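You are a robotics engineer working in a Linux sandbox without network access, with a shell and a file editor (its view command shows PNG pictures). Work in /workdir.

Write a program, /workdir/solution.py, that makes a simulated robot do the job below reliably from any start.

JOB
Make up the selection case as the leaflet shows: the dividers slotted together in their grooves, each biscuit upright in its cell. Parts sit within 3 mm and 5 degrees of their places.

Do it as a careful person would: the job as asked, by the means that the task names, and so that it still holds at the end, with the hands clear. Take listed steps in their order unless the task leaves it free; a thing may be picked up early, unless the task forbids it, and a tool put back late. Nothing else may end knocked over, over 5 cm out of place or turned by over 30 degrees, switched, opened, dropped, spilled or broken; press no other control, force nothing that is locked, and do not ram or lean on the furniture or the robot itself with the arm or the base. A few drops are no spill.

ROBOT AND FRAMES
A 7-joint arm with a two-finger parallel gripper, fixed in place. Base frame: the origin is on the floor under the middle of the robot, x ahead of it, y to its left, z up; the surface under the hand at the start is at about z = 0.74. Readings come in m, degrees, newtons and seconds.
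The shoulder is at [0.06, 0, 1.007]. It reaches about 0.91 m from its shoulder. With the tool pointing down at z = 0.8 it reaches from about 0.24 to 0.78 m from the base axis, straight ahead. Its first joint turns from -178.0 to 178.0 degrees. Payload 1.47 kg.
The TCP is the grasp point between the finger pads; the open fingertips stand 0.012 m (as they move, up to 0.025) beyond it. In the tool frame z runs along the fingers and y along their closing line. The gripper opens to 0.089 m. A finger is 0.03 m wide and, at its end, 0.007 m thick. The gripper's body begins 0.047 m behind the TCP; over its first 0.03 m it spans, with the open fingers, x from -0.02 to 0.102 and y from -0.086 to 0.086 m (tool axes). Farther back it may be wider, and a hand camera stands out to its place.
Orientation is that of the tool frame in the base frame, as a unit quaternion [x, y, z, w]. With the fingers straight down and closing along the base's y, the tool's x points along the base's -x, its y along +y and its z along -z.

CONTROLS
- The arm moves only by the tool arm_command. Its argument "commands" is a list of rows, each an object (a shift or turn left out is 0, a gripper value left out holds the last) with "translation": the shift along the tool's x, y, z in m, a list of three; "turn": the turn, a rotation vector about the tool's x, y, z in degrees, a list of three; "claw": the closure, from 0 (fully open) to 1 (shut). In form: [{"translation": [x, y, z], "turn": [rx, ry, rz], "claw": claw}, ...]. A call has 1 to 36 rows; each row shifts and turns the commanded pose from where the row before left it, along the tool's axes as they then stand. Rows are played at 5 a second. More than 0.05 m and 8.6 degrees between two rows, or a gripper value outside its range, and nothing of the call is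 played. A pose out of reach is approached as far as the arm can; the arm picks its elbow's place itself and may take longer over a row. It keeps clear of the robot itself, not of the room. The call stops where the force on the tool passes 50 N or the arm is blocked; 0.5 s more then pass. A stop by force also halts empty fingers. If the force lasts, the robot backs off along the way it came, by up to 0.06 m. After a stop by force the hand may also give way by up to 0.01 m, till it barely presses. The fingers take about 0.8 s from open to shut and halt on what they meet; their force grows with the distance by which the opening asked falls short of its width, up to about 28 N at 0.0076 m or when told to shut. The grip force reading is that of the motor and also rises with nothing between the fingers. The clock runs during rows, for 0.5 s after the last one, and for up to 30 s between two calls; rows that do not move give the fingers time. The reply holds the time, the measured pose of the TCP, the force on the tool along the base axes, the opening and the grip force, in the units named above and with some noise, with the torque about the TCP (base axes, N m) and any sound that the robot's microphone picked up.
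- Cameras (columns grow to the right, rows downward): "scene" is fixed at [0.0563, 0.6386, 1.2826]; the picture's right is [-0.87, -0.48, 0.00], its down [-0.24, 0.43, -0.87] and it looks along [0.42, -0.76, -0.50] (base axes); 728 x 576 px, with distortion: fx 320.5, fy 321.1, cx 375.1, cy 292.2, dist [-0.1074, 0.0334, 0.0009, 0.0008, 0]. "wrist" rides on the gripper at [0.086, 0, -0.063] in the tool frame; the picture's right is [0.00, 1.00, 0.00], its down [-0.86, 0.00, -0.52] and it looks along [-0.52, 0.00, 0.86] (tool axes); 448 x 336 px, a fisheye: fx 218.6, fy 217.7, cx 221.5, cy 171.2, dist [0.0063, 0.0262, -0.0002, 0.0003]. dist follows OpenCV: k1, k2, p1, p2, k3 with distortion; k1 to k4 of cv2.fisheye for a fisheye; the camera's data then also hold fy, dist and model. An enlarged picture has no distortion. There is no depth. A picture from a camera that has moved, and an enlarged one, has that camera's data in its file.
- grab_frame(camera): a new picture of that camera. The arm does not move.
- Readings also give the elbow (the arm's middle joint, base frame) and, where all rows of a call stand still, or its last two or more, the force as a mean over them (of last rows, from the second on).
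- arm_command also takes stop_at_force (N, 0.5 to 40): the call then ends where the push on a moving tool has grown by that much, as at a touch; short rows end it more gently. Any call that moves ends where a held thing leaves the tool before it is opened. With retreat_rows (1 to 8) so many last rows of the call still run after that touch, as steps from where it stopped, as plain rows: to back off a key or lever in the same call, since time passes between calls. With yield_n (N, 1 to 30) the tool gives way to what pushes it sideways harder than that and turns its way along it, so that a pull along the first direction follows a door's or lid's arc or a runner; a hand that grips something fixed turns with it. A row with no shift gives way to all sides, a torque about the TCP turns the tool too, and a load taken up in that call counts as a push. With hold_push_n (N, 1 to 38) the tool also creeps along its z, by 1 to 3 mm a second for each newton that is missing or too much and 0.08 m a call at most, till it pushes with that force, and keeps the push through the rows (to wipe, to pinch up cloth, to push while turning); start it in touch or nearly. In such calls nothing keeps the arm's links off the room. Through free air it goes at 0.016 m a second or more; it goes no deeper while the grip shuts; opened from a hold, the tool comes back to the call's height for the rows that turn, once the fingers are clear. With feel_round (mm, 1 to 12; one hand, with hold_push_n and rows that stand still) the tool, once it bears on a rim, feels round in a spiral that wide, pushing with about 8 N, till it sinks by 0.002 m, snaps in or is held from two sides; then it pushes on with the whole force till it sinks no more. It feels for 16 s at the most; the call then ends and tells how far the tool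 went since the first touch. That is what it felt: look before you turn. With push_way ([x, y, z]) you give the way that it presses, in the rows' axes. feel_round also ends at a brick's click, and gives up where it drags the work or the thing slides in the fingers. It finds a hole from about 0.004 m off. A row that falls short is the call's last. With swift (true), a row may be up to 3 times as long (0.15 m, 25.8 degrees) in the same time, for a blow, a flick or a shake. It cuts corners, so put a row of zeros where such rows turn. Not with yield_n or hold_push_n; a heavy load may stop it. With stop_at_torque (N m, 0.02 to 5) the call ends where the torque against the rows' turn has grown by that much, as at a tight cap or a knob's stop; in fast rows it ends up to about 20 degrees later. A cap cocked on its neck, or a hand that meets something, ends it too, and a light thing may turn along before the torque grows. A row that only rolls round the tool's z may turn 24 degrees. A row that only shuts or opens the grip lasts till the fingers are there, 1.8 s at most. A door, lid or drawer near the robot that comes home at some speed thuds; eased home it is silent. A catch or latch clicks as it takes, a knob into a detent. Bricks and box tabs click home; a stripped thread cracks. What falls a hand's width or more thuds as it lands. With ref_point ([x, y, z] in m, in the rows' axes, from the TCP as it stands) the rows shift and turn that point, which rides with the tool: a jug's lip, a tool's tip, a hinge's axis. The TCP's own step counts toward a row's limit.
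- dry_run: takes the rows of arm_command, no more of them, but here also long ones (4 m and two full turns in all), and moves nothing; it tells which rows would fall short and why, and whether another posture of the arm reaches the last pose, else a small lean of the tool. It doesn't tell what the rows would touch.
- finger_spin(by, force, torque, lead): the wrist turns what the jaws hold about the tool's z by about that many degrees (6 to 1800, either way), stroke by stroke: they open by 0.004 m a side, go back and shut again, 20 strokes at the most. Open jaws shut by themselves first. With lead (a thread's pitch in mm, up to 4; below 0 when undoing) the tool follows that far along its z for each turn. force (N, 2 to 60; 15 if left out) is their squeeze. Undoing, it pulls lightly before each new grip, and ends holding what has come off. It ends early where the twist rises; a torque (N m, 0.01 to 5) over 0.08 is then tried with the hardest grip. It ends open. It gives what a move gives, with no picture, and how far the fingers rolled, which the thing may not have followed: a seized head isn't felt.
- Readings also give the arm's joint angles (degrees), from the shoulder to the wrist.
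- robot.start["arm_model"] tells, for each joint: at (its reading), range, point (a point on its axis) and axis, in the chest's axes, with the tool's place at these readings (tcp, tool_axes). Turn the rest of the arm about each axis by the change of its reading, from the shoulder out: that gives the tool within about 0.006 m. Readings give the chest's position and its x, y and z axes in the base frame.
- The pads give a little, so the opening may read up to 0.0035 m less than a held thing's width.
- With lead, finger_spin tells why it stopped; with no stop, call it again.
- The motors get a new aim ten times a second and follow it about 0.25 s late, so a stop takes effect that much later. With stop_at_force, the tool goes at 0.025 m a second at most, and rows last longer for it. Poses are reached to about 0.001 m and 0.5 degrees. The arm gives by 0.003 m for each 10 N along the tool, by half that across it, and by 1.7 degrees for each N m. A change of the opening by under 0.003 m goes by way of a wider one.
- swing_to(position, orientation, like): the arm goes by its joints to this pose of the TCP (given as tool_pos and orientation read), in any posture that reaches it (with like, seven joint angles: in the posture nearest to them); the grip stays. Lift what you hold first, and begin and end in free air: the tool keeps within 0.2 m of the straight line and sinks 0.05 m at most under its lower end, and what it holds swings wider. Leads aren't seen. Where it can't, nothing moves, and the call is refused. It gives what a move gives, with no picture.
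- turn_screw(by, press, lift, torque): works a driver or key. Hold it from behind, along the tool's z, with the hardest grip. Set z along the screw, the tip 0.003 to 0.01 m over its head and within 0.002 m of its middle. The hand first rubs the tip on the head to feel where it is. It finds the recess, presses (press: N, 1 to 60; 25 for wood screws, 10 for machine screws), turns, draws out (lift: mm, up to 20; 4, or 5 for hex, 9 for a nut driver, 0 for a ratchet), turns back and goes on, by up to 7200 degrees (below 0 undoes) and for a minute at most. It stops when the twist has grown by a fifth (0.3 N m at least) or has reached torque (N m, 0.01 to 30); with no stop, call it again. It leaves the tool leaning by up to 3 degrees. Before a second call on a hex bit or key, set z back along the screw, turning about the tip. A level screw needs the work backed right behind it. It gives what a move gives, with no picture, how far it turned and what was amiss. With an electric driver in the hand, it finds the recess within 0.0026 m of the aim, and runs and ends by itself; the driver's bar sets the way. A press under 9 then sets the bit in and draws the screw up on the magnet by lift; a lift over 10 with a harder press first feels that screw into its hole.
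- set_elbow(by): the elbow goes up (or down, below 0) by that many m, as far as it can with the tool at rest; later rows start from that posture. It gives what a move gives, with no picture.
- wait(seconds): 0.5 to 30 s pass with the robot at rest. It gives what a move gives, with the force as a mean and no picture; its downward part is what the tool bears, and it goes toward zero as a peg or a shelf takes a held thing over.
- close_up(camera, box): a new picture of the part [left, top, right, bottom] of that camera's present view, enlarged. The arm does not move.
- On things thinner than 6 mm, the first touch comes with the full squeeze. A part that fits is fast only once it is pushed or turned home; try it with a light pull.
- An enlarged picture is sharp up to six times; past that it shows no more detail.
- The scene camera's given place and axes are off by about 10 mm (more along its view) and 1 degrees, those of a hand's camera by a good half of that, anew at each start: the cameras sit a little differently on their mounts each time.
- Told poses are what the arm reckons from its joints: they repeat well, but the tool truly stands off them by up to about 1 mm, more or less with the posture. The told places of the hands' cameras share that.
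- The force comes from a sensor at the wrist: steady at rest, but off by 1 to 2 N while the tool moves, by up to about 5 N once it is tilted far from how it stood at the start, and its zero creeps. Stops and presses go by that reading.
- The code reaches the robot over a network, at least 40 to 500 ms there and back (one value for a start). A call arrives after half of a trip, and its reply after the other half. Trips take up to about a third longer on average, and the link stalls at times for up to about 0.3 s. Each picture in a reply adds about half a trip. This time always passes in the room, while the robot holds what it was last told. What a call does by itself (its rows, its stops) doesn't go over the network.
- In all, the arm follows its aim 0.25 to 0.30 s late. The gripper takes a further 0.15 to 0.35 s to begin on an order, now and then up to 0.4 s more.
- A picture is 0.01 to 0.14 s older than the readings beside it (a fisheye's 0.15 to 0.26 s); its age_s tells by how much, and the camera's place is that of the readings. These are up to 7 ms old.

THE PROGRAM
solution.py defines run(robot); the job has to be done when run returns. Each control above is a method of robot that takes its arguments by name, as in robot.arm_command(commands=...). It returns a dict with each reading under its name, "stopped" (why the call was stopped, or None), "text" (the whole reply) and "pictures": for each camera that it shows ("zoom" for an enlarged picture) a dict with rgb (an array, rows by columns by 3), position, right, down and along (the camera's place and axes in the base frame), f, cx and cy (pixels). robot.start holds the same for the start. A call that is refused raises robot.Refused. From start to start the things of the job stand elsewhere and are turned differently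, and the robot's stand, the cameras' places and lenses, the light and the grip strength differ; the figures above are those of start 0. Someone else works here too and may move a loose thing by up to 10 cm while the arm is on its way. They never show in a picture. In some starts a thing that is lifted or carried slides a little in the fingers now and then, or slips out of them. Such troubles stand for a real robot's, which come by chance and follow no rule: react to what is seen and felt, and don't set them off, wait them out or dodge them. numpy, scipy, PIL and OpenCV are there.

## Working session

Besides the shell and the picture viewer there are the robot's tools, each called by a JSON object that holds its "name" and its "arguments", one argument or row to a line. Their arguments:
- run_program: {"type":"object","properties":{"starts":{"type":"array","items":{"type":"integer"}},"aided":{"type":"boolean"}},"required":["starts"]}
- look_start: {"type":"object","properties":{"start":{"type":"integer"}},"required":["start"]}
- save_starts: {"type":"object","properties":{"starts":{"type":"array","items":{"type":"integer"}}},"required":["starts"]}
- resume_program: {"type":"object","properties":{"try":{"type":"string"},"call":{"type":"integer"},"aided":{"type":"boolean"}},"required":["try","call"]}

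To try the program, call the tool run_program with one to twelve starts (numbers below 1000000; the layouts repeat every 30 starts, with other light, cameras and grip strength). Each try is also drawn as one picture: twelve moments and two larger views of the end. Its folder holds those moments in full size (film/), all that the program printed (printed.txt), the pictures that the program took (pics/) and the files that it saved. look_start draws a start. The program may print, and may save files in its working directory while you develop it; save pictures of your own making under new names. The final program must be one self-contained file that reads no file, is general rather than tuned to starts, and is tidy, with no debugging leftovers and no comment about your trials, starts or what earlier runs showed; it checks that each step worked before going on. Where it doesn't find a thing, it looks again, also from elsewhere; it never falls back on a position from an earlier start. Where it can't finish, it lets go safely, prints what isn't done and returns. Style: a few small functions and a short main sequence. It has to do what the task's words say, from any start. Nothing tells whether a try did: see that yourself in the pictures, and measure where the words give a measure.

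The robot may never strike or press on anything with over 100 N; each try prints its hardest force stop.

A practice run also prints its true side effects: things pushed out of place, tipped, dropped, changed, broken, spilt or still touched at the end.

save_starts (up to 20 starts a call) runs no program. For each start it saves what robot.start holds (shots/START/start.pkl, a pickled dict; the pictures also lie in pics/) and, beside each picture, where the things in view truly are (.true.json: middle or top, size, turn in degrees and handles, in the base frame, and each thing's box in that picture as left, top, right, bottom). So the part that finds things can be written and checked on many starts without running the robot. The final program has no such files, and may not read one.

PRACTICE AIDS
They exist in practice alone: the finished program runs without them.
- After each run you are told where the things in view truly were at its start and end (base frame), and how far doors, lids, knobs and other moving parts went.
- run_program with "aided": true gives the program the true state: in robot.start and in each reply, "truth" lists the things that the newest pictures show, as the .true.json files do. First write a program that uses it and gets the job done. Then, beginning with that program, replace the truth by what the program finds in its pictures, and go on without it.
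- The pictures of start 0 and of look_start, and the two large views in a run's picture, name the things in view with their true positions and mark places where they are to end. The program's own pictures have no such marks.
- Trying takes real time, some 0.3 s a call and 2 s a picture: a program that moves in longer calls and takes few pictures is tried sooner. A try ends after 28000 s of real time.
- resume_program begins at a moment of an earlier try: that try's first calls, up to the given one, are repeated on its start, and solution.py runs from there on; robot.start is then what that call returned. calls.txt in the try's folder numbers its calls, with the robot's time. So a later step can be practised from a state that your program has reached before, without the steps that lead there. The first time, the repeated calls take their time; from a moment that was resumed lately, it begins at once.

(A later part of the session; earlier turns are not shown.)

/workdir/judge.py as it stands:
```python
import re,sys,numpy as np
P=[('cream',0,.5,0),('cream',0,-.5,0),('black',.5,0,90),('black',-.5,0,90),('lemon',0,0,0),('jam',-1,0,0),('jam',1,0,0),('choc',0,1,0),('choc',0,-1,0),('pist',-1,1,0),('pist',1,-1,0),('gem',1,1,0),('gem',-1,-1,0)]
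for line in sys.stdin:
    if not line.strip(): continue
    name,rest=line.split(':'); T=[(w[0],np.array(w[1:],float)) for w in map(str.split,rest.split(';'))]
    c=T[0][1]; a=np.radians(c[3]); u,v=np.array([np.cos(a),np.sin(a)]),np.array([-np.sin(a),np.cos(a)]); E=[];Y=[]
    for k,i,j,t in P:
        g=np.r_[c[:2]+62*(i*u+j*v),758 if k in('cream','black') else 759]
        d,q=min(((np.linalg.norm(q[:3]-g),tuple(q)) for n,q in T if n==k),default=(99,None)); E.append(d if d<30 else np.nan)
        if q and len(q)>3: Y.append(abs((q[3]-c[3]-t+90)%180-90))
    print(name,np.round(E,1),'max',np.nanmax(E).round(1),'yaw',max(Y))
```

{"name": "run_program", "arguments": {
  "starts": [6020,6021,6022,6023,6024,6025,6026,6027,6028,6029]
}}

```text
start 6020: the program ran to its end; ended at 539 s after 347 calls; force stops 0; side effects: none; picture: runs/066_start6020/film.png
truly, at the start (base frame, m): selection case middle [0.662, 0.183, 0.755], turned -88.0 degrees; cream divider middle [0.528, 0.5, 0.76], turned -128.0 degrees; cream divider middle [0.56, 0.476, 0.76], turned -128.0 degrees; black divider middle [0.592, 0.452, 0.76], turned -128.0 degrees; black divider middle [0.624, 0.427, 0.76], turned -128.0 degrees; iced gem middle [0.377, 0.025, 0.754], turned 137.0 degrees; chocolate cup middle [0.461, 0.043, 0.754], turned -131.0 degrees; pistachio macaron middle [0.733, 0.001, 0.757], turned -144.0 degrees; jam drop middle [0.384, -0.096, 0.754], turned 1.0 degrees; lemon round middle [0.703, -0.189, 0.754], turned 54.0 degrees; jam drop middle [0.869, -0.067, 0.754], turned -75.0 degrees; pistachio macaron middle [0.608, -0.126, 0.757], turned 130.0 degrees; chocolate cup middle [0.567, 0.008, 0.757], turned -70.0 degrees; iced gem middle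 [0.66, 0.033, 0.757], turned -75.0 degrees
truly, at the end (base frame, m): selection case middle [0.663, 0.183, 0.755], turned -88.0 degrees; cream divider middle [0.632, 0.181, 0.758], turned -88.0 degrees; cream divider middle [0.694, 0.184, 0.758], turned -88.0 degrees; black divider middle [0.664, 0.152, 0.758], turned -178.0 degrees; black divider middle [0.662, 0.214, 0.758], turned -178.0 degrees; iced gem middle [0.727, 0.122, 0.759], turned 140.0 degrees; chocolate cup middle [0.725, 0.185, 0.759], turned -128.0 degrees; pistachio macaron middle [0.723, 0.247, 0.759], turned -144.0 degrees; jam drop middle [0.662, 0.245, 0.759], turned 4.0 degrees; lemon round middle [0.664, 0.183, 0.759], turned 117.0 degrees; jam drop middle [0.666, 0.12, 0.759], turned -22.0 degrees; pistachio macaron middle [0.604, 0.118, 0.759], turned 130.0 degrees; chocolate cup middle [0.601, 0.18, 0.759], turned -69.0 degrees; iced gem middle [0.599, 0.242, 0.759], turned -75.0 degrees; baking tray middle [0.643, -0.052, 0.744], turned -90.0 degrees
The selection case is made up.

start 6021: the program ran to its end; ended at 590 s after 379 calls; force stops 0; side effects: none; picture: runs/066_start6021/film.png
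truly, at the start (base frame, m): selection case middle [0.615, 0.259, 0.755], turned -97.0 degrees; cream divider middle [0.44, 0.54, 0.76], turned -123.0 degrees; cream divider middle [0.474, 0.519, 0.76], turned -123.0 degrees; black divider middle [0.508, 0.497, 0.76], turned -123.0 degrees; black divider middle [0.541, 0.475, 0.76], turned -123.0 degrees; iced gem middle [0.65, -0.045, 0.757], turned -174.0 degrees; chocolate cup middle [0.443, -0.08, 0.754], turned 141.0 degrees; pistachio macaron middle [0.593, -0.134, 0.754], turned 112.0 degrees; jam drop middle [0.577, -0.06, 0.757], turned 138.0 degrees; lemon round middle [0.588, 0.047, 0.757], turned 139.0 degrees; jam drop middle [0.393, 0.218, 0.754], turned -145.0 degrees; pistachio macaron middle [0.317, 0.153, 0.754], turned 92.0 degrees; chocolate cup middle [0.775, -0.136, 0.754], turned 91.0 degrees; iced gem middle [0.449, 0.312, 0.754], turned -124.0 degrees; baking tray middle [0.593, -0.002, 0.744], turned -90.0 degrees
truly, at the end (base frame, m): selection case middle [0.616, 0.258, 0.755], turned -98.0 degrees; cream divider middle [0.585, 0.262, 0.758], turned -98.0 degrees; cream divider middle [0.647, 0.253, 0.758], turned -98.0 degrees; black divider middle [0.62, 0.288, 0.758], turned 172.0 degrees; black divider middle [0.612, 0.227, 0.758], turned 172.0 degrees; iced gem middle [0.669, 0.188, 0.759], turned -180.0 degrees; chocolate cup middle [0.677, 0.249, 0.759], turned 135.0 degrees; pistachio macaron middle [0.546, 0.206, 0.759], turned 103.0 degrees; jam drop middle [0.624, 0.32, 0.759], turned 131.0 degrees; lemon round middle [0.616, 0.258, 0.759], turned 132.0 degrees; jam drop middle [0.608, 0.197, 0.759], turned -154.0 degrees; pistachio macaron middle [0.686, 0.309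, 0.759], turned 85.0 degrees; chocolate cup middle [0.554, 0.267, 0.759], turned 51.0 degrees; iced gem middle [0.564, 0.328, 0.759], turned -132.0 degrees; baking tray middle [0.593, -0.002, 0.744], turned -90.0 degrees
The selection case is made up.

start 6022: the program ran to its end; ended at 553 s after 365 calls; force stops 0; side effects: none; picture: runs/066_start6022/film.png
truly, at the start (base frame, m): selection case middle [0.635, 0.26, 0.755], turned -88.0 degrees; cream divider middle [0.506, 0.489, 0.76], turned -84.0 degrees; cream divider middle [0.546, 0.493, 0.76], turned -84.0 degrees; black divider middle [0.586, 0.497, 0.76], turned -84.0 degrees; black divider middle [0.626, 0.501, 0.76], turned -84.0 degrees; iced gem middle [0.688, 0.038, 0.757], turned 43.0 degrees; chocolate cup middle [0.379, 0.135, 0.754], turned 81.0 degrees; pistachio macaron middle [0.366, 0.027, 0.754], turned -42.0 degrees; jam drop middle [0.318, -0.058, 0.754], turned -156.0 degrees; lemon round middle [0.855, -0.044, 0.754], turned -12.0 degrees; jam drop middle [0.417, 0.301, 0.754], turned -3.0 degrees; pistachio macaron middle [0.585, 0.07, 0.757], turned 107.0 degrees; chocolate cup middle [0.568, -0.004, 0.757], turned -114.0 degrees; iced gem middle [0.437, 0.241, 0.754], turned 99.0 degrees; baking tray middle [0.593, -0.002, 0.744], turned -90.0 degrees
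truly, at the end (base frame, m): selection case middle [0.635, 0.26, 0.755], turned -88.0 degrees; cream divider middle [0.604, 0.259, 0.758], turned -88.0 degrees; cream divider middle [0.667, 0.261, 0.758], turned -88.0 degrees; black divider middle [0.636, 0.229, 0.758], turned -178.0 degrees; black divider middle [0.635, 0.291, 0.758], turned -178.0 degrees; iced gem middle [0.699, 0.199, 0.759], turned 44.0 degrees; chocolate cup middle [0.697, 0.262, 0.759], turned 82.0 degrees; pistachio macaron middle [0.696, 0.323, 0.759], turned -39.0 degrees; jam drop middle [0.634, 0.321, 0.759], turned -154.0 degrees; lemon round middle [0.635, 0.261, 0.759], turned 38.0 degrees; jam drop middle [0.637, 0.198, 0.759], turned 16.0 degrees; pistachio macaron middle [0.574, 0.196, 0.759], turned 108.0 degrees; chocolate cup middle [0.575, 0.258, 0.759], turned -113.0 degrees; iced gem middle [0.572, 0.32, 0.759], turned 102.0 degrees; baking tray middle [0.593, -0.002, 0.744], turned -90.0 degrees
lemon biscuit for place (0, 0): the fingers did not get hold of it
The selection case is made up.

start 6023: the program ran to its end; ended at 915 s after 555 calls; force stops 0; side effects: none; picture: runs/066_start6023/film.png
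truly, at the start (base frame, m): selection case middle [0.611, 0.159, 0.755], turned -94.0 degrees; cream divider middle [0.478, 0.407, 0.76], turned -107.0 degrees; cream divider middle [0.516, 0.395, 0.76], turned -107.0 degrees; black divider middle [0.555, 0.383, 0.76], turned -107.0 degrees; black divider middle [0.593, 0.372, 0.76], turned -107.0 degrees; iced gem middle [0.594, -0.101, 0.757], turned 66.0 degrees; chocolate cup middle [0.435, 0.196, 0.754], turned -37.0 degrees; pistachio macaron middle [0.405, -0.073, 0.754], turned 57.0 degrees; jam drop middle [0.646, -0.169, 0.757], turned -44.0 degrees; lemon round middle [0.308, -0.033, 0.754], turned -157.0 degrees; jam drop middle [0.839, -0.062, 0.754], turned 121.0 degrees; pistachio macaron middle [0.401, 0.097, 0.754], turned 32.0 degrees; chocolate cup middle [0.757, -0.205, 0.754], turned -140.0 degrees; iced gem middle [0.429, -0.149, 0.754], turned 64.0 degrees; baking tray middle [0.593, -0.102, 0.744], turned -90.0 degrees
truly, at the end (base frame, m): selection case middle [0.611, 0.159, 0.755], turned -94.0 degrees; cream divider middle [0.58, 0.161, 0.758], turned -94.0 degrees; cream divider middle [0.643, 0.157, 0.758], turned -94.0 degrees; black divider middle [0.609, 0.127, 0.758], turned 176.0 degrees; black divider middle [0.613, 0.189, 0.758], turned 176.0 degrees; iced gem middle [0.552, 0.224, 0.759], turned 62.0 degrees; chocolate cup middle [0.673, 0.154, 0.759], turned -39.0 degrees; pistachio macaron middle [0.677, 0.217, 0.759], turned 52.0 degrees; jam drop middle [0.615, 0.22, 0.759], turned -61.0 degrees; lemon round middle [0.61, 0.158, 0.759], turned -161.0 degrees; jam drop middle [0.608, 0.096, 0.759], turned 166.0 degrees; pistachio macaron middle [0.545, 0.102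, 0.759], turned 29.0 degrees; chocolate cup middle [0.55, 0.162, 0.759], turned -129.0 degrees; iced gem middle [0.669, 0.093, 0.759], turned 60.0 degrees; baking tray middle [0.593, -0.102, 0.744], turned -90.0 degrees
black divider for place (0.5, 0): stopped in row 9: the held thing left the tool; the commanded pose is now the measured one
black divider for place (-0.5, 0): the fingers did not get hold of it
jam biscuit for place (-1, 0): the fingers did not get hold of it
jam biscuit for place (1, 0): stopped in row 6: the held thing left the tool; the commanded pose is now the measured one
chocolate biscuit for place (0, 1): stopped in row 8: the held thing left the tool; the commanded pose is now the measured one
The selection case is made up.

start 6024: the program ran to its end; ended at 644 s after 386 calls; force stops 0; side effects: none; picture: runs/066_start6024/film.png
truly, at the start (base frame, m): selection case middle [0.606, 0.156, 0.755], turned -91.0 degrees; cream divider middle [0.556, 0.406, 0.76], turned -90.0 degrees; cream divider middle [0.596, 0.406, 0.76], turned -90.0 degrees; black divider middle [0.636, 0.406, 0.76], turned -90.0 degrees; black divider middle [0.676, 0.407, 0.76], turned -90.0 degrees; iced gem middle [0.553, -0.017, 0.757], turned -157.0 degrees; chocolate cup middle [0.63, -0.163, 0.757], turned -17.0 degrees; pistachio macaron middle [0.357, -0.107, 0.754], turned -45.0 degrees; jam drop middle [0.826, -0.2, 0.754], turned -32.0 degrees; lemon round middle [0.633, -0.25, 0.754], turned 67.0 degrees; jam drop middle [0.518, -0.118, 0.757], turned -167.0 degrees; pistachio macaron middle [0.327, 0.0, 0.754], turned 21.0 degrees; chocolate cup middle [0.396, 0.136, 0.754], turned 104.0 degrees; iced gem middle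 [0.753, -0.136, 0.754], turned 84.0 degrees; baking tray middle [0.593, -0.102, 0.744], turned -90.0 degrees; selection leaflet middle [0.841, 0.144, 0.873], turned -92.0 degrees
truly, at the end (base frame, m): selection case middle [0.606, 0.156, 0.755], turned -91.0 degrees; cream divider middle [0.575, 0.157, 0.758], turned -91.0 degrees; cream divider middle [0.636, 0.156, 0.758], turned -91.0 degrees; black divider middle [0.605, 0.125, 0.758], turned -1.0 degrees; black divider middle [0.606, 0.188, 0.758], turned 179.0 degrees; iced gem middle [0.546, 0.219, 0.759], turned -159.0 degrees; chocolate cup middle [0.544, 0.157, 0.759], turned -16.0 degrees; pistachio macaron middle [0.668, 0.218, 0.759], turned -46.0 degrees; jam drop middle [0.605, 0.094, 0.759], turned -81.0 degrees; lemon round middle [0.606, 0.157, 0.759], turned 67.0 degrees; jam drop middle [0.607, 0.219, 0.759], turned -169.0 degrees; pistachio macaron middle [0.542, 0.095, 0.759], turned 20.0 degrees; chocolate cup middle [0.668, 0.155, 0.759], turned 102.0 degrees; iced gem middle [0.666, 0.093, 0.759], turned 82.0 degrees; baking tray middle [0.593, -0.102, 0.744], turned -90.0 degrees
jam biscuit for place (-1, 0): stopped in row 1: the held thing left the tool; the commanded pose is now the measured one
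The selection case is made up.

start 6025: the program ran to its end; ended at 565 s after 359 calls; force stops 0; side effects: none; picture: runs/066_start6025/film.png
truly, at the start (base frame, m): selection case middle [0.558, 0.155, 0.755], turned 79.0 degrees; cream divider middle [0.412, 0.389, 0.76], turned -83.0 degrees; cream divider middle [0.452, 0.394, 0.76], turned -83.0 degrees; black divider middle [0.492, 0.399, 0.76], turned -83.0 degrees; black divider middle [0.531, 0.404, 0.76], turned -83.0 degrees; iced gem middle [0.822, -0.093, 0.754], turned 61.0 degrees; chocolate cup middle [0.619, -0.033, 0.757], turned 82.0 degrees; pistachio macaron middle [0.381, -0.109, 0.754], turned 65.0 degrees; jam drop middle [0.688, -0.033, 0.757], turned -17.0 degrees; lemon round middle [0.522, -0.183, 0.757], turned -168.0 degrees; jam drop middle [0.424, -0.011, 0.754], turned 157.0 degrees; pistachio macaron middle [0.656, -0.169, 0.757], turned 66.0 degrees; chocolate cup middle [0.52, -0.102, 0.757], turned -11.0 degrees; iced gem middle [0.665, -0.101, 0.757], turned 88.0 degrees; baking tray middle [0.593, -0.102, 0.744], turned -90.0 degrees
truly, at the end (base frame, m): selection case middle [0.558, 0.154, 0.755], turned 80.0 degrees; cream divider middle [0.588, 0.149, 0.758], turned -100.0 degrees; cream divider middle [0.527, 0.16, 0.758], turned -100.0 degrees; black divider middle [0.563, 0.185, 0.758], turned -10.0 degrees; black divider middle [0.552, 0.124, 0.758], turned -10.0 degrees; iced gem middle [0.608, 0.083, 0.759], turned 2.0 degrees; chocolate cup middle [0.497, 0.165, 0.759], turned 70.0 degrees; pistachio macaron middle [0.63, 0.205, 0.759], turned 54.0 degrees; jam drop middle [0.548, 0.095, 0.759], turned -25.0 degrees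; lemon round middle [0.557, 0.155, 0.759], turned -178.0 degrees; jam drop middle [0.569, 0.216, 0.759], turned 147.0 degrees; pistachio macaron middle [0.486, 0.105, 0.759], turned 56.0 degrees; chocolate cup middle [0.619, 0.143, 0.759], turned -21.0 degrees; iced gem middle [0.507, 0.227, 0.759], turned 78.0 degrees; baking tray middle [0.593, -0.102, 0.744], turned -90.0 degrees
The selection case is made up.

start 6026: the program ran to its end; ended at 581 s after 363 calls; force stops 0; side effects: none; picture: runs/066_start6026/film.png
truly, at the start (base frame, m): selection case middle [0.65, 0.018, 0.755], turned -89.0 degrees; cream divider middle [0.588, 0.242, 0.76], turned -83.0 degrees; cream divider middle [0.628, 0.246, 0.76], turned -83.0 degrees; black divider middle [0.667, 0.251, 0.76], turned -83.0 degrees; black divider middle [0.707, 0.256, 0.76], turned -83.0 degrees; iced gem middle [0.674, -0.172, 0.757], turned -78.0 degrees; chocolate cup middle [0.411, 0.039, 0.754], turned 117.0 degrees; pistachio macaron middle [0.572, -0.203, 0.757], turned 143.0 degrees; jam drop middle [0.411, -0.177, 0.754], turned 151.0 degrees; lemon round middle [0.682, -0.256, 0.757], turned 59.0 degrees; jam drop middle [0.431, -0.307, 0.754], turned -104.0 degrees; pistachio macaron middle [0.816, -0.283, 0.754], turned -163.0 degrees; chocolate cup middle [0.57, -0.285, 0.757], turned 58.0 degrees; iced gem middle [0.47, -0.059, 0.754], turned 15.0 degrees
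truly, at the end (base frame, m): selection case middle [0.649, 0.018, 0.755], turned -89.0 degrees; cream divider middle [0.618, 0.017, 0.758], turned -89.0 degrees; cream divider middle [0.681, 0.019, 0.758], turned -89.0 degrees; black divider middle [0.65, -0.013, 0.758], turned 1.0 degrees; black divider middle [0.649, 0.049, 0.758], turned 1.0 degrees; iced gem middle [0.587, 0.079, 0.759], turned -78.0 degrees; chocolate cup middle [0.712, 0.019, 0.759], turned 119.0 degrees; pistachio macaron middle [0.59, -0.046, 0.759], turned 146.0 degrees; jam drop middle [0.648, 0.079, 0.759], turned 150.0 degrees; lemon round middle [0.649, 0.019, 0.759], turned 141.0 degrees; jam drop middle [0.65, -0.044, 0.759], turned -102.0 degrees; pistachio macaron middle [0.709, 0.081, 0.759], turned -165.0 degrees; chocolate cup middle [0.587, 0.017, 0.759], turned 59.0 degrees; iced gem middle [0.711, -0.043, 0.759], turned 15.0 degrees; baking tray middle [0.643, -0.252, 0.744], turned -90.0 degrees; selection leaflet middle [0.879, 0.059, 0.873], turned -89.0 degrees
jam biscuit for place (-1, 0): the fingers did not get hold of it
The selection case is made up.

start 6027: the program ran to its end; ended at 553 s after 330 calls; force stops 0; side effects: none; picture: runs/066_start6027/film.png
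truly, at the start (base frame, m): selection case middle [0.618, 0.185, 0.755], turned -87.0 degrees; cream divider middle [0.484, 0.444, 0.76], turned -96.0 degrees; cream divider middle [0.524, 0.44, 0.76], turned -96.0 degrees; black divider middle [0.564, 0.436, 0.76], turned -96.0 degrees; black divider middle [0.604, 0.433, 0.76], turned -96.0 degrees; iced gem middle [0.609, -0.05, 0.757], turned -28.0 degrees; chocolate cup middle [0.516, -0.024, 0.757], turned -64.0 degrees; pistachio macaron middle [0.352, -0.127, 0.754], turned -171.0 degrees; jam drop middle [0.341, 0.129, 0.754], turned 37.0 degrees; lemon round middle [0.766, -0.069, 0.754], turned 74.0 degrees; jam drop middle [0.463, 0.214, 0.754], turned -65.0 degrees; pistachio macaron middle [0.433, 0.048, 0.754], turned -12.0 degrees; chocolate cup middle [0.66, -0.125, 0.757], turned -133.0 degrees; iced gem middle [0.677, -0.039, 0.757], turned 165.0 degrees; divider rack middle [0.544, 0.438, 0.748], turned -96.0 degrees; baking tray middle [0.593, -0.052, 0.744], turned -90.0 degrees
truly, at the end (base frame, m): selection case middle [0.617, 0.185, 0.755], turned -87.0 degrees; cream divider middle [0.585, 0.183, 0.758], turned -87.0 degrees; cream divider middle [0.648, 0.186, 0.758], turned -87.0 degrees; black divider middle [0.618, 0.154, 0.758], turned -177.0 degrees; black divider middle [0.615, 0.215, 0.758], turned -177.0 degrees; iced gem middle [0.552, 0.244, 0.759], turned -27.0 degrees; chocolate cup middle [0.678, 0.188, 0.759], turned -60.0 degrees; pistachio macaron middle [0.676, 0.25, 0.759], turned -167.0 degrees; jam drop middle [0.619, 0.123, 0.759], turned 39.0 degrees; lemon round middle [0.616, 0.185, 0.759], turned 157.0 degrees; jam drop middle [0.614, 0.247, 0.759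], turned -23.0 degrees; pistachio macaron middle [0.558, 0.119, 0.759], turned -9.0 degrees; chocolate cup middle [0.555, 0.182, 0.759], turned -129.0 degrees; iced gem middle [0.682, 0.127, 0.759], turned 171.0 degrees; baking tray middle [0.593, -0.052, 0.744], turned -90.0 degrees
The selection case is made up.

start 6028: the program ran to its end; ended at 493 s after 335 calls; force stops 0; side effects: none; picture: runs/066_start6028/film.png
truly, at the start (base frame, m): selection case middle [0.587, 0.155, 0.755], turned -81.0 degrees; cream divider middle [0.461, 0.419, 0.76], turned -93.0 degrees; cream divider middle [0.501, 0.417, 0.76], turned -93.0 degrees; black divider middle [0.54, 0.415, 0.76], turned -93.0 degrees; black divider middle [0.58, 0.413, 0.76], turned -93.0 degrees; iced gem middle [0.777, -0.124, 0.754], turned -173.0 degrees; chocolate cup middle [0.622, -0.046, 0.757], turned 161.0 degrees; pistachio macaron middle [0.767, -0.227, 0.754], turned -73.0 degrees; jam drop middle [0.402, -0.156, 0.754], turned -52.0 degrees; lemon round middle [0.528, -0.18, 0.757], turned -25.0 degrees; jam drop middle [0.421, 0.174, 0.754], turned 147.0 degrees; pistachio macaron middle [0.371, 0.054, 0.754], turned 158.0 degrees; chocolate cup middle [0.531, -0.09, 0.757], turned -12.0 degrees; iced gem middle [0.657, -0.151, 0.757], turned 99.0 degrees; baking tray middle [0.604, -0.091, 0.744], turned -91.0 degrees
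truly, at the end (base frame, m): selection case middle [0.582, 0.155, 0.755], turned -81.0 degrees; cream divider middle [0.552, 0.15, 0.758], turned -81.0 degrees; cream divider middle [0.613, 0.159, 0.758], turned -81.0 degrees; black divider middle [0.578, 0.185, 0.758], turned 9.0 degrees; black divider middle [0.587, 0.124, 0.758], turned -171.0 degrees; iced gem middle [0.653, 0.102, 0.759], turned 126.0 degrees; chocolate cup middle [0.521, 0.145, 0.759], turned 171.0 degrees; pistachio macaron middle [0.531, 0.084, 0.759], turned -4.0 degrees; jam drop middle [0.592, 0.093, 0.759], turned -45.0 degrees; lemon round middle [0.583, 0.155, 0.759], turned 43.0 degrees; jam drop middle [0.573, 0.215, 0.759], turned 155.0 degrees; pistachio macaron middle [0.634, 0.226, 0.759], turned 167.0 degrees; chocolate cup middle [0.643, 0.164, 0.759], turned -2.0 degrees; iced gem middle [0.511, 0.206, 0.759], turned 109.0 degrees; baking tray middle [0.604, -0.091, 0.744], turned -91.0 degrees
The selection case is made up.

start 6029: the program ran to its end; ended at 984 s after 540 calls; force stops 0; side effects: none; picture: runs/066_start6029/film.png
truly, at the start (base frame, m): selection case middle [0.609, 0.113, 0.755], turned -94.0 degrees; cream divider middle [0.554, 0.348, 0.76], turned -85.0 degrees; cream divider middle [0.594, 0.351, 0.76], turned -85.0 degrees; black divider middle [0.634, 0.355, 0.76], turned -85.0 degrees; black divider middle [0.674, 0.358, 0.76], turned -85.0 degrees; iced gem middle [0.675, -0.067, 0.757], turned 84.0 degrees; chocolate cup middle [0.775, -0.235, 0.754], turned 151.0 degrees; pistachio macaron middle [0.626, -0.285, 0.754], turned -2.0 degrees; jam drop middle [0.37, -0.133, 0.754], turned -56.0 degrees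; lemon round middle [0.704, -0.288, 0.754], turned -100.0 degrees; jam drop middle [0.524, -0.126, 0.757], turned 73.0 degrees; pistachio macaron middle [0.651, -0.21, 0.757], turned 178.0 degrees; chocolate cup middle [0.367, 0.058, 0.754], turned -66.0 degrees; iced gem middle [0.595, -0.089, 0.757], turned 89.0 degrees; divider rack middle [0.614, 0.353, 0.748], turned -85.0 degrees; baking tray middle [0.593, -0.152, 0.744], turned -90.0 degrees
truly, at the end (base frame, m): selection case middle [0.609, 0.113, 0.755], turned -94.0 degrees; cream divider middle [0.578, 0.116, 0.758], turned -94.0 degrees; cream divider middle [0.64, 0.111, 0.758], turned -94.0 degrees; black divider middle [0.612, 0.144, 0.758], turned 176.0 degrees; black divider middle [0.607, 0.082, 0.758], turned -4.0 degrees; iced gem middle [0.667, 0.046, 0.759], turned 77.0 degrees; chocolate cup middle [0.548, 0.117, 0.759], turned 145.0 degrees; pistachio macaron middle [0.543, 0.055, 0.759], turned -7.0 degrees; jam drop middle [0.605, 0.052, 0.759], turned -60.0 degrees; lemon round middle [0.61, 0.114, 0.759], turned -105.0 degrees; jam drop middle [0.614, 0.176, 0.759], turned 72.0 degrees; pistachio macaron middle [0.676, 0.171, 0.759], turned 173.0 degrees; chocolate cup middle [0.671, 0.109, 0.759], turned -71.0 degrees; iced gem middle [0.552, 0.18, 0.759], turned 84.0 degrees; baking tray middle [0.593, -0.152, 0.744], turned -90.0 degrees; selection leaflet middle [0.855, 0.059, 0.873], turned -90.0 degrees
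cream divider for place (0, 0.5): stopped in row 8: the held thing left the tool; the commanded pose is now the measured one
chocolate biscuit for place (0, 1): the fingers did not get hold of it
chocolate biscuit for place (0, -1): stopped in row 10: the held thing left the tool; the commanded pose is now the measured one
The selection case is made up.
```

```bash
cd /workdir && python3 judge.py <<'EOF'
6020:case 663 183 755 -88;cream 632 181 758 -88;cream 694 184 758 -88;black 664 152 758 -178;black 662 214 758 -178;gem 727 122 759;choc 725 185 759;pist 723 247 759;jam 662 245 759;lemon 664 183 759;jam 666 120 759;pist 604 118 759;choc 601 180 759;gem 599 242 759
6021:case 616 258 755 -98;cream 585 262 758 -98;cream 647 253 758 -98;black 620 288 758 172;black 612 227 758 172;gem 669 188 759;choc 677 249 759;pist 546 206 759;jam 624 320 759;lemon 616 258 759;jam 608 197 759;pist 686 309 759;choc 554 267 759;gem 564 328 759
6022:case 635 260 755 -88;cream 604 259 758 -88;cream 667 261 758 -88;black 636 229 758 -178;black 635 291 758 -178;gem 699 199 759;choc 697 262 759;pist 696 323 759;jam 634 321 759;lemon 635 261 759;jam 637 198 759;pist 574 196 759;choc 575 258 759;gem 572 320 759
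6023:case 611 159 755 -94;cream 580 161 758 -94;cream 643 157 758 -94;black 609 127 758 176;black 613 189 758 176;gem 552 224 759;choc 673 154 759;pist 677 217 759;jam 615 220 759;lemon 610 158 759;jam 608 96 759;pist 545 102 759;choc 550 162 759;gem 669 93 759
6024:case 606 156 755 -91;cream 575 157 758 -91;cream 636 156 758 -91;black 605 125 758 -1;black 606 188 758 179;gem 546 219 759;choc 544 157 759;pist 668 218 759;jam 605 94 759;lemon 606 157 759;jam 607 219 759;pist 542 95 759;choc 668 155 759;gem 666 93 759
6025:case 558 154 755 80;cream 588 149 758 -100;cream 527 160 758 -100;black 563 185 758 -10;black 552 124 758 -10;gem 608 83 759;choc 497 165 759;pist 630 205 759;jam 548 95 759;lemon 557 155 759;jam 569 216 759;pist 486 105 759;choc 619 143 759;gem 507 227 759
6026:case 649 18 755 -89;cream 618 17 758 -89;cream 681 19 758 -89;black 650 -13 758 1;black 649 49 758 1;gem 587 79 759;choc 712 19 759;pist 590 -46 759;jam 648 79 759;lemon 649 19 759;jam 650 -44 759;pist 709 81 759;choc 587 17 759;gem 711 -43 759
6027:case 617 185 755 -87;cream 585 183 758 -87;cream 648 186 758 -87;black 618 154 758 -177;black 615 215 758 -177;gem 552 244 759;choc 678 188 759;pist 676 250 759;jam 619 123 759;lemon 616 185 759;jam 614 247 759;pist 558 119 759;choc 555 182 759;gem 682 127 759
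6028:case 582 155 755 -81;cream 552 150 758 -81;cream 613 159 758 -81;black 578 185 758 9;black 587 124 758 -171;gem 653 102 759;choc 521 145 759;pist 531 84 759;jam 592 93 759;lemon 583 155 759;jam 573 215 759;pist 634 226 759;choc 643 164 759;gem 511 206 759
6029:case 609 113 755 -94;cream 578 116 758 -94;cream 640 111 758 -94;black 612 144 758 176;black 607 82 758 -4;gem 667 46 759;choc 548 117 759;pist 543 55 759;jam 605 52 759;lemon 610 114 759;jam 614 176 759;pist 676 171 759;choc 671 109 759;gem 552 180 759
EOF
cat > t_end.py <<'EOF'
import glob,cv2,sys,numpy as np
ims=[]
for d in sorted(glob.glob(f'runs/{sys.argv[1]}*')):
    f=max(glob.glob(d+'/pics/*wrist.png'),key=lambda f:int(f.split('/')[-1].split('_')[0]))
    im=cv2.imread(f)[20:300,70:380].copy(); cv2.putText(im,d[-4:],(5,20),0,0.7,(0,0,255),2); ims.append(im)
while len(ims)%5: ims.append(ims[0]*0)
cv2.imwrite('/tmp/a.png',np.vstack([np.hstack(ims[i:i+5]) for i in range(0,len(ims),5)]))
EOF
python3 t_end.py 066
```

```text
6020 [0.1 0.9 0.1 0.1 1.  1.2 1.3 0.2 0.8 0.2 1.2 1.2 0.8] max 1.3 yaw 0.0
6021 [0.7 0.4 0.4 0.8 0.  0.9 0.7 0.5 0.7 1.8 0.8 0.2 0.8] max 1.8 yaw 0.0
6022 [1.  0.1 0.1 1.1 1.  1.5 0.2 0.2 2.  1.6 1.2 1.2 1.1] max 2.0 yaw 0.0
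6023 [1.1 0.2 1.1 0.9 1.4 0.9 1.8 0.7 1.6 0.5 0.6 0.5 1.9] max 1.9 yaw 0.0
6024 [1.1 0.5 0.5 1.1 1.  1.  0.1 0.1 0.1 1.5 0.9 0.9 0.9] max 1.5 yaw 0.0
6025 [0.8 0.7 0.6 0.8 1.4 2.2 1.  0.2 0.2 1.3 0.7 1.4 0.9] max 2.2 yaw 0.0
6026 [1.1 0.5 0.5 0.5 1.  1.  0.1 1.  0.1 0.9 2.1 1.1 1.1] max 2.1 yaw 0.0
6027 [0.6 1.1 0.6 1.  1.  0.3 1.2 0.9 0.3 0.4 0.9 0.7 0.4] max 1.2 yaw 0.0
6028 [0.9 0.6 0.4 1.1 1.  1.4 0.8 0.7 0.4 0.5 0.5 1.5 0.5] max 1.5 yaw 0.0
6029 [0.2 0.8 0.2 0.8 1.4 1.3 0.9 0.4 0.9 1.  0.5 1.  1. ] max 1.4 yaw 0.0
```

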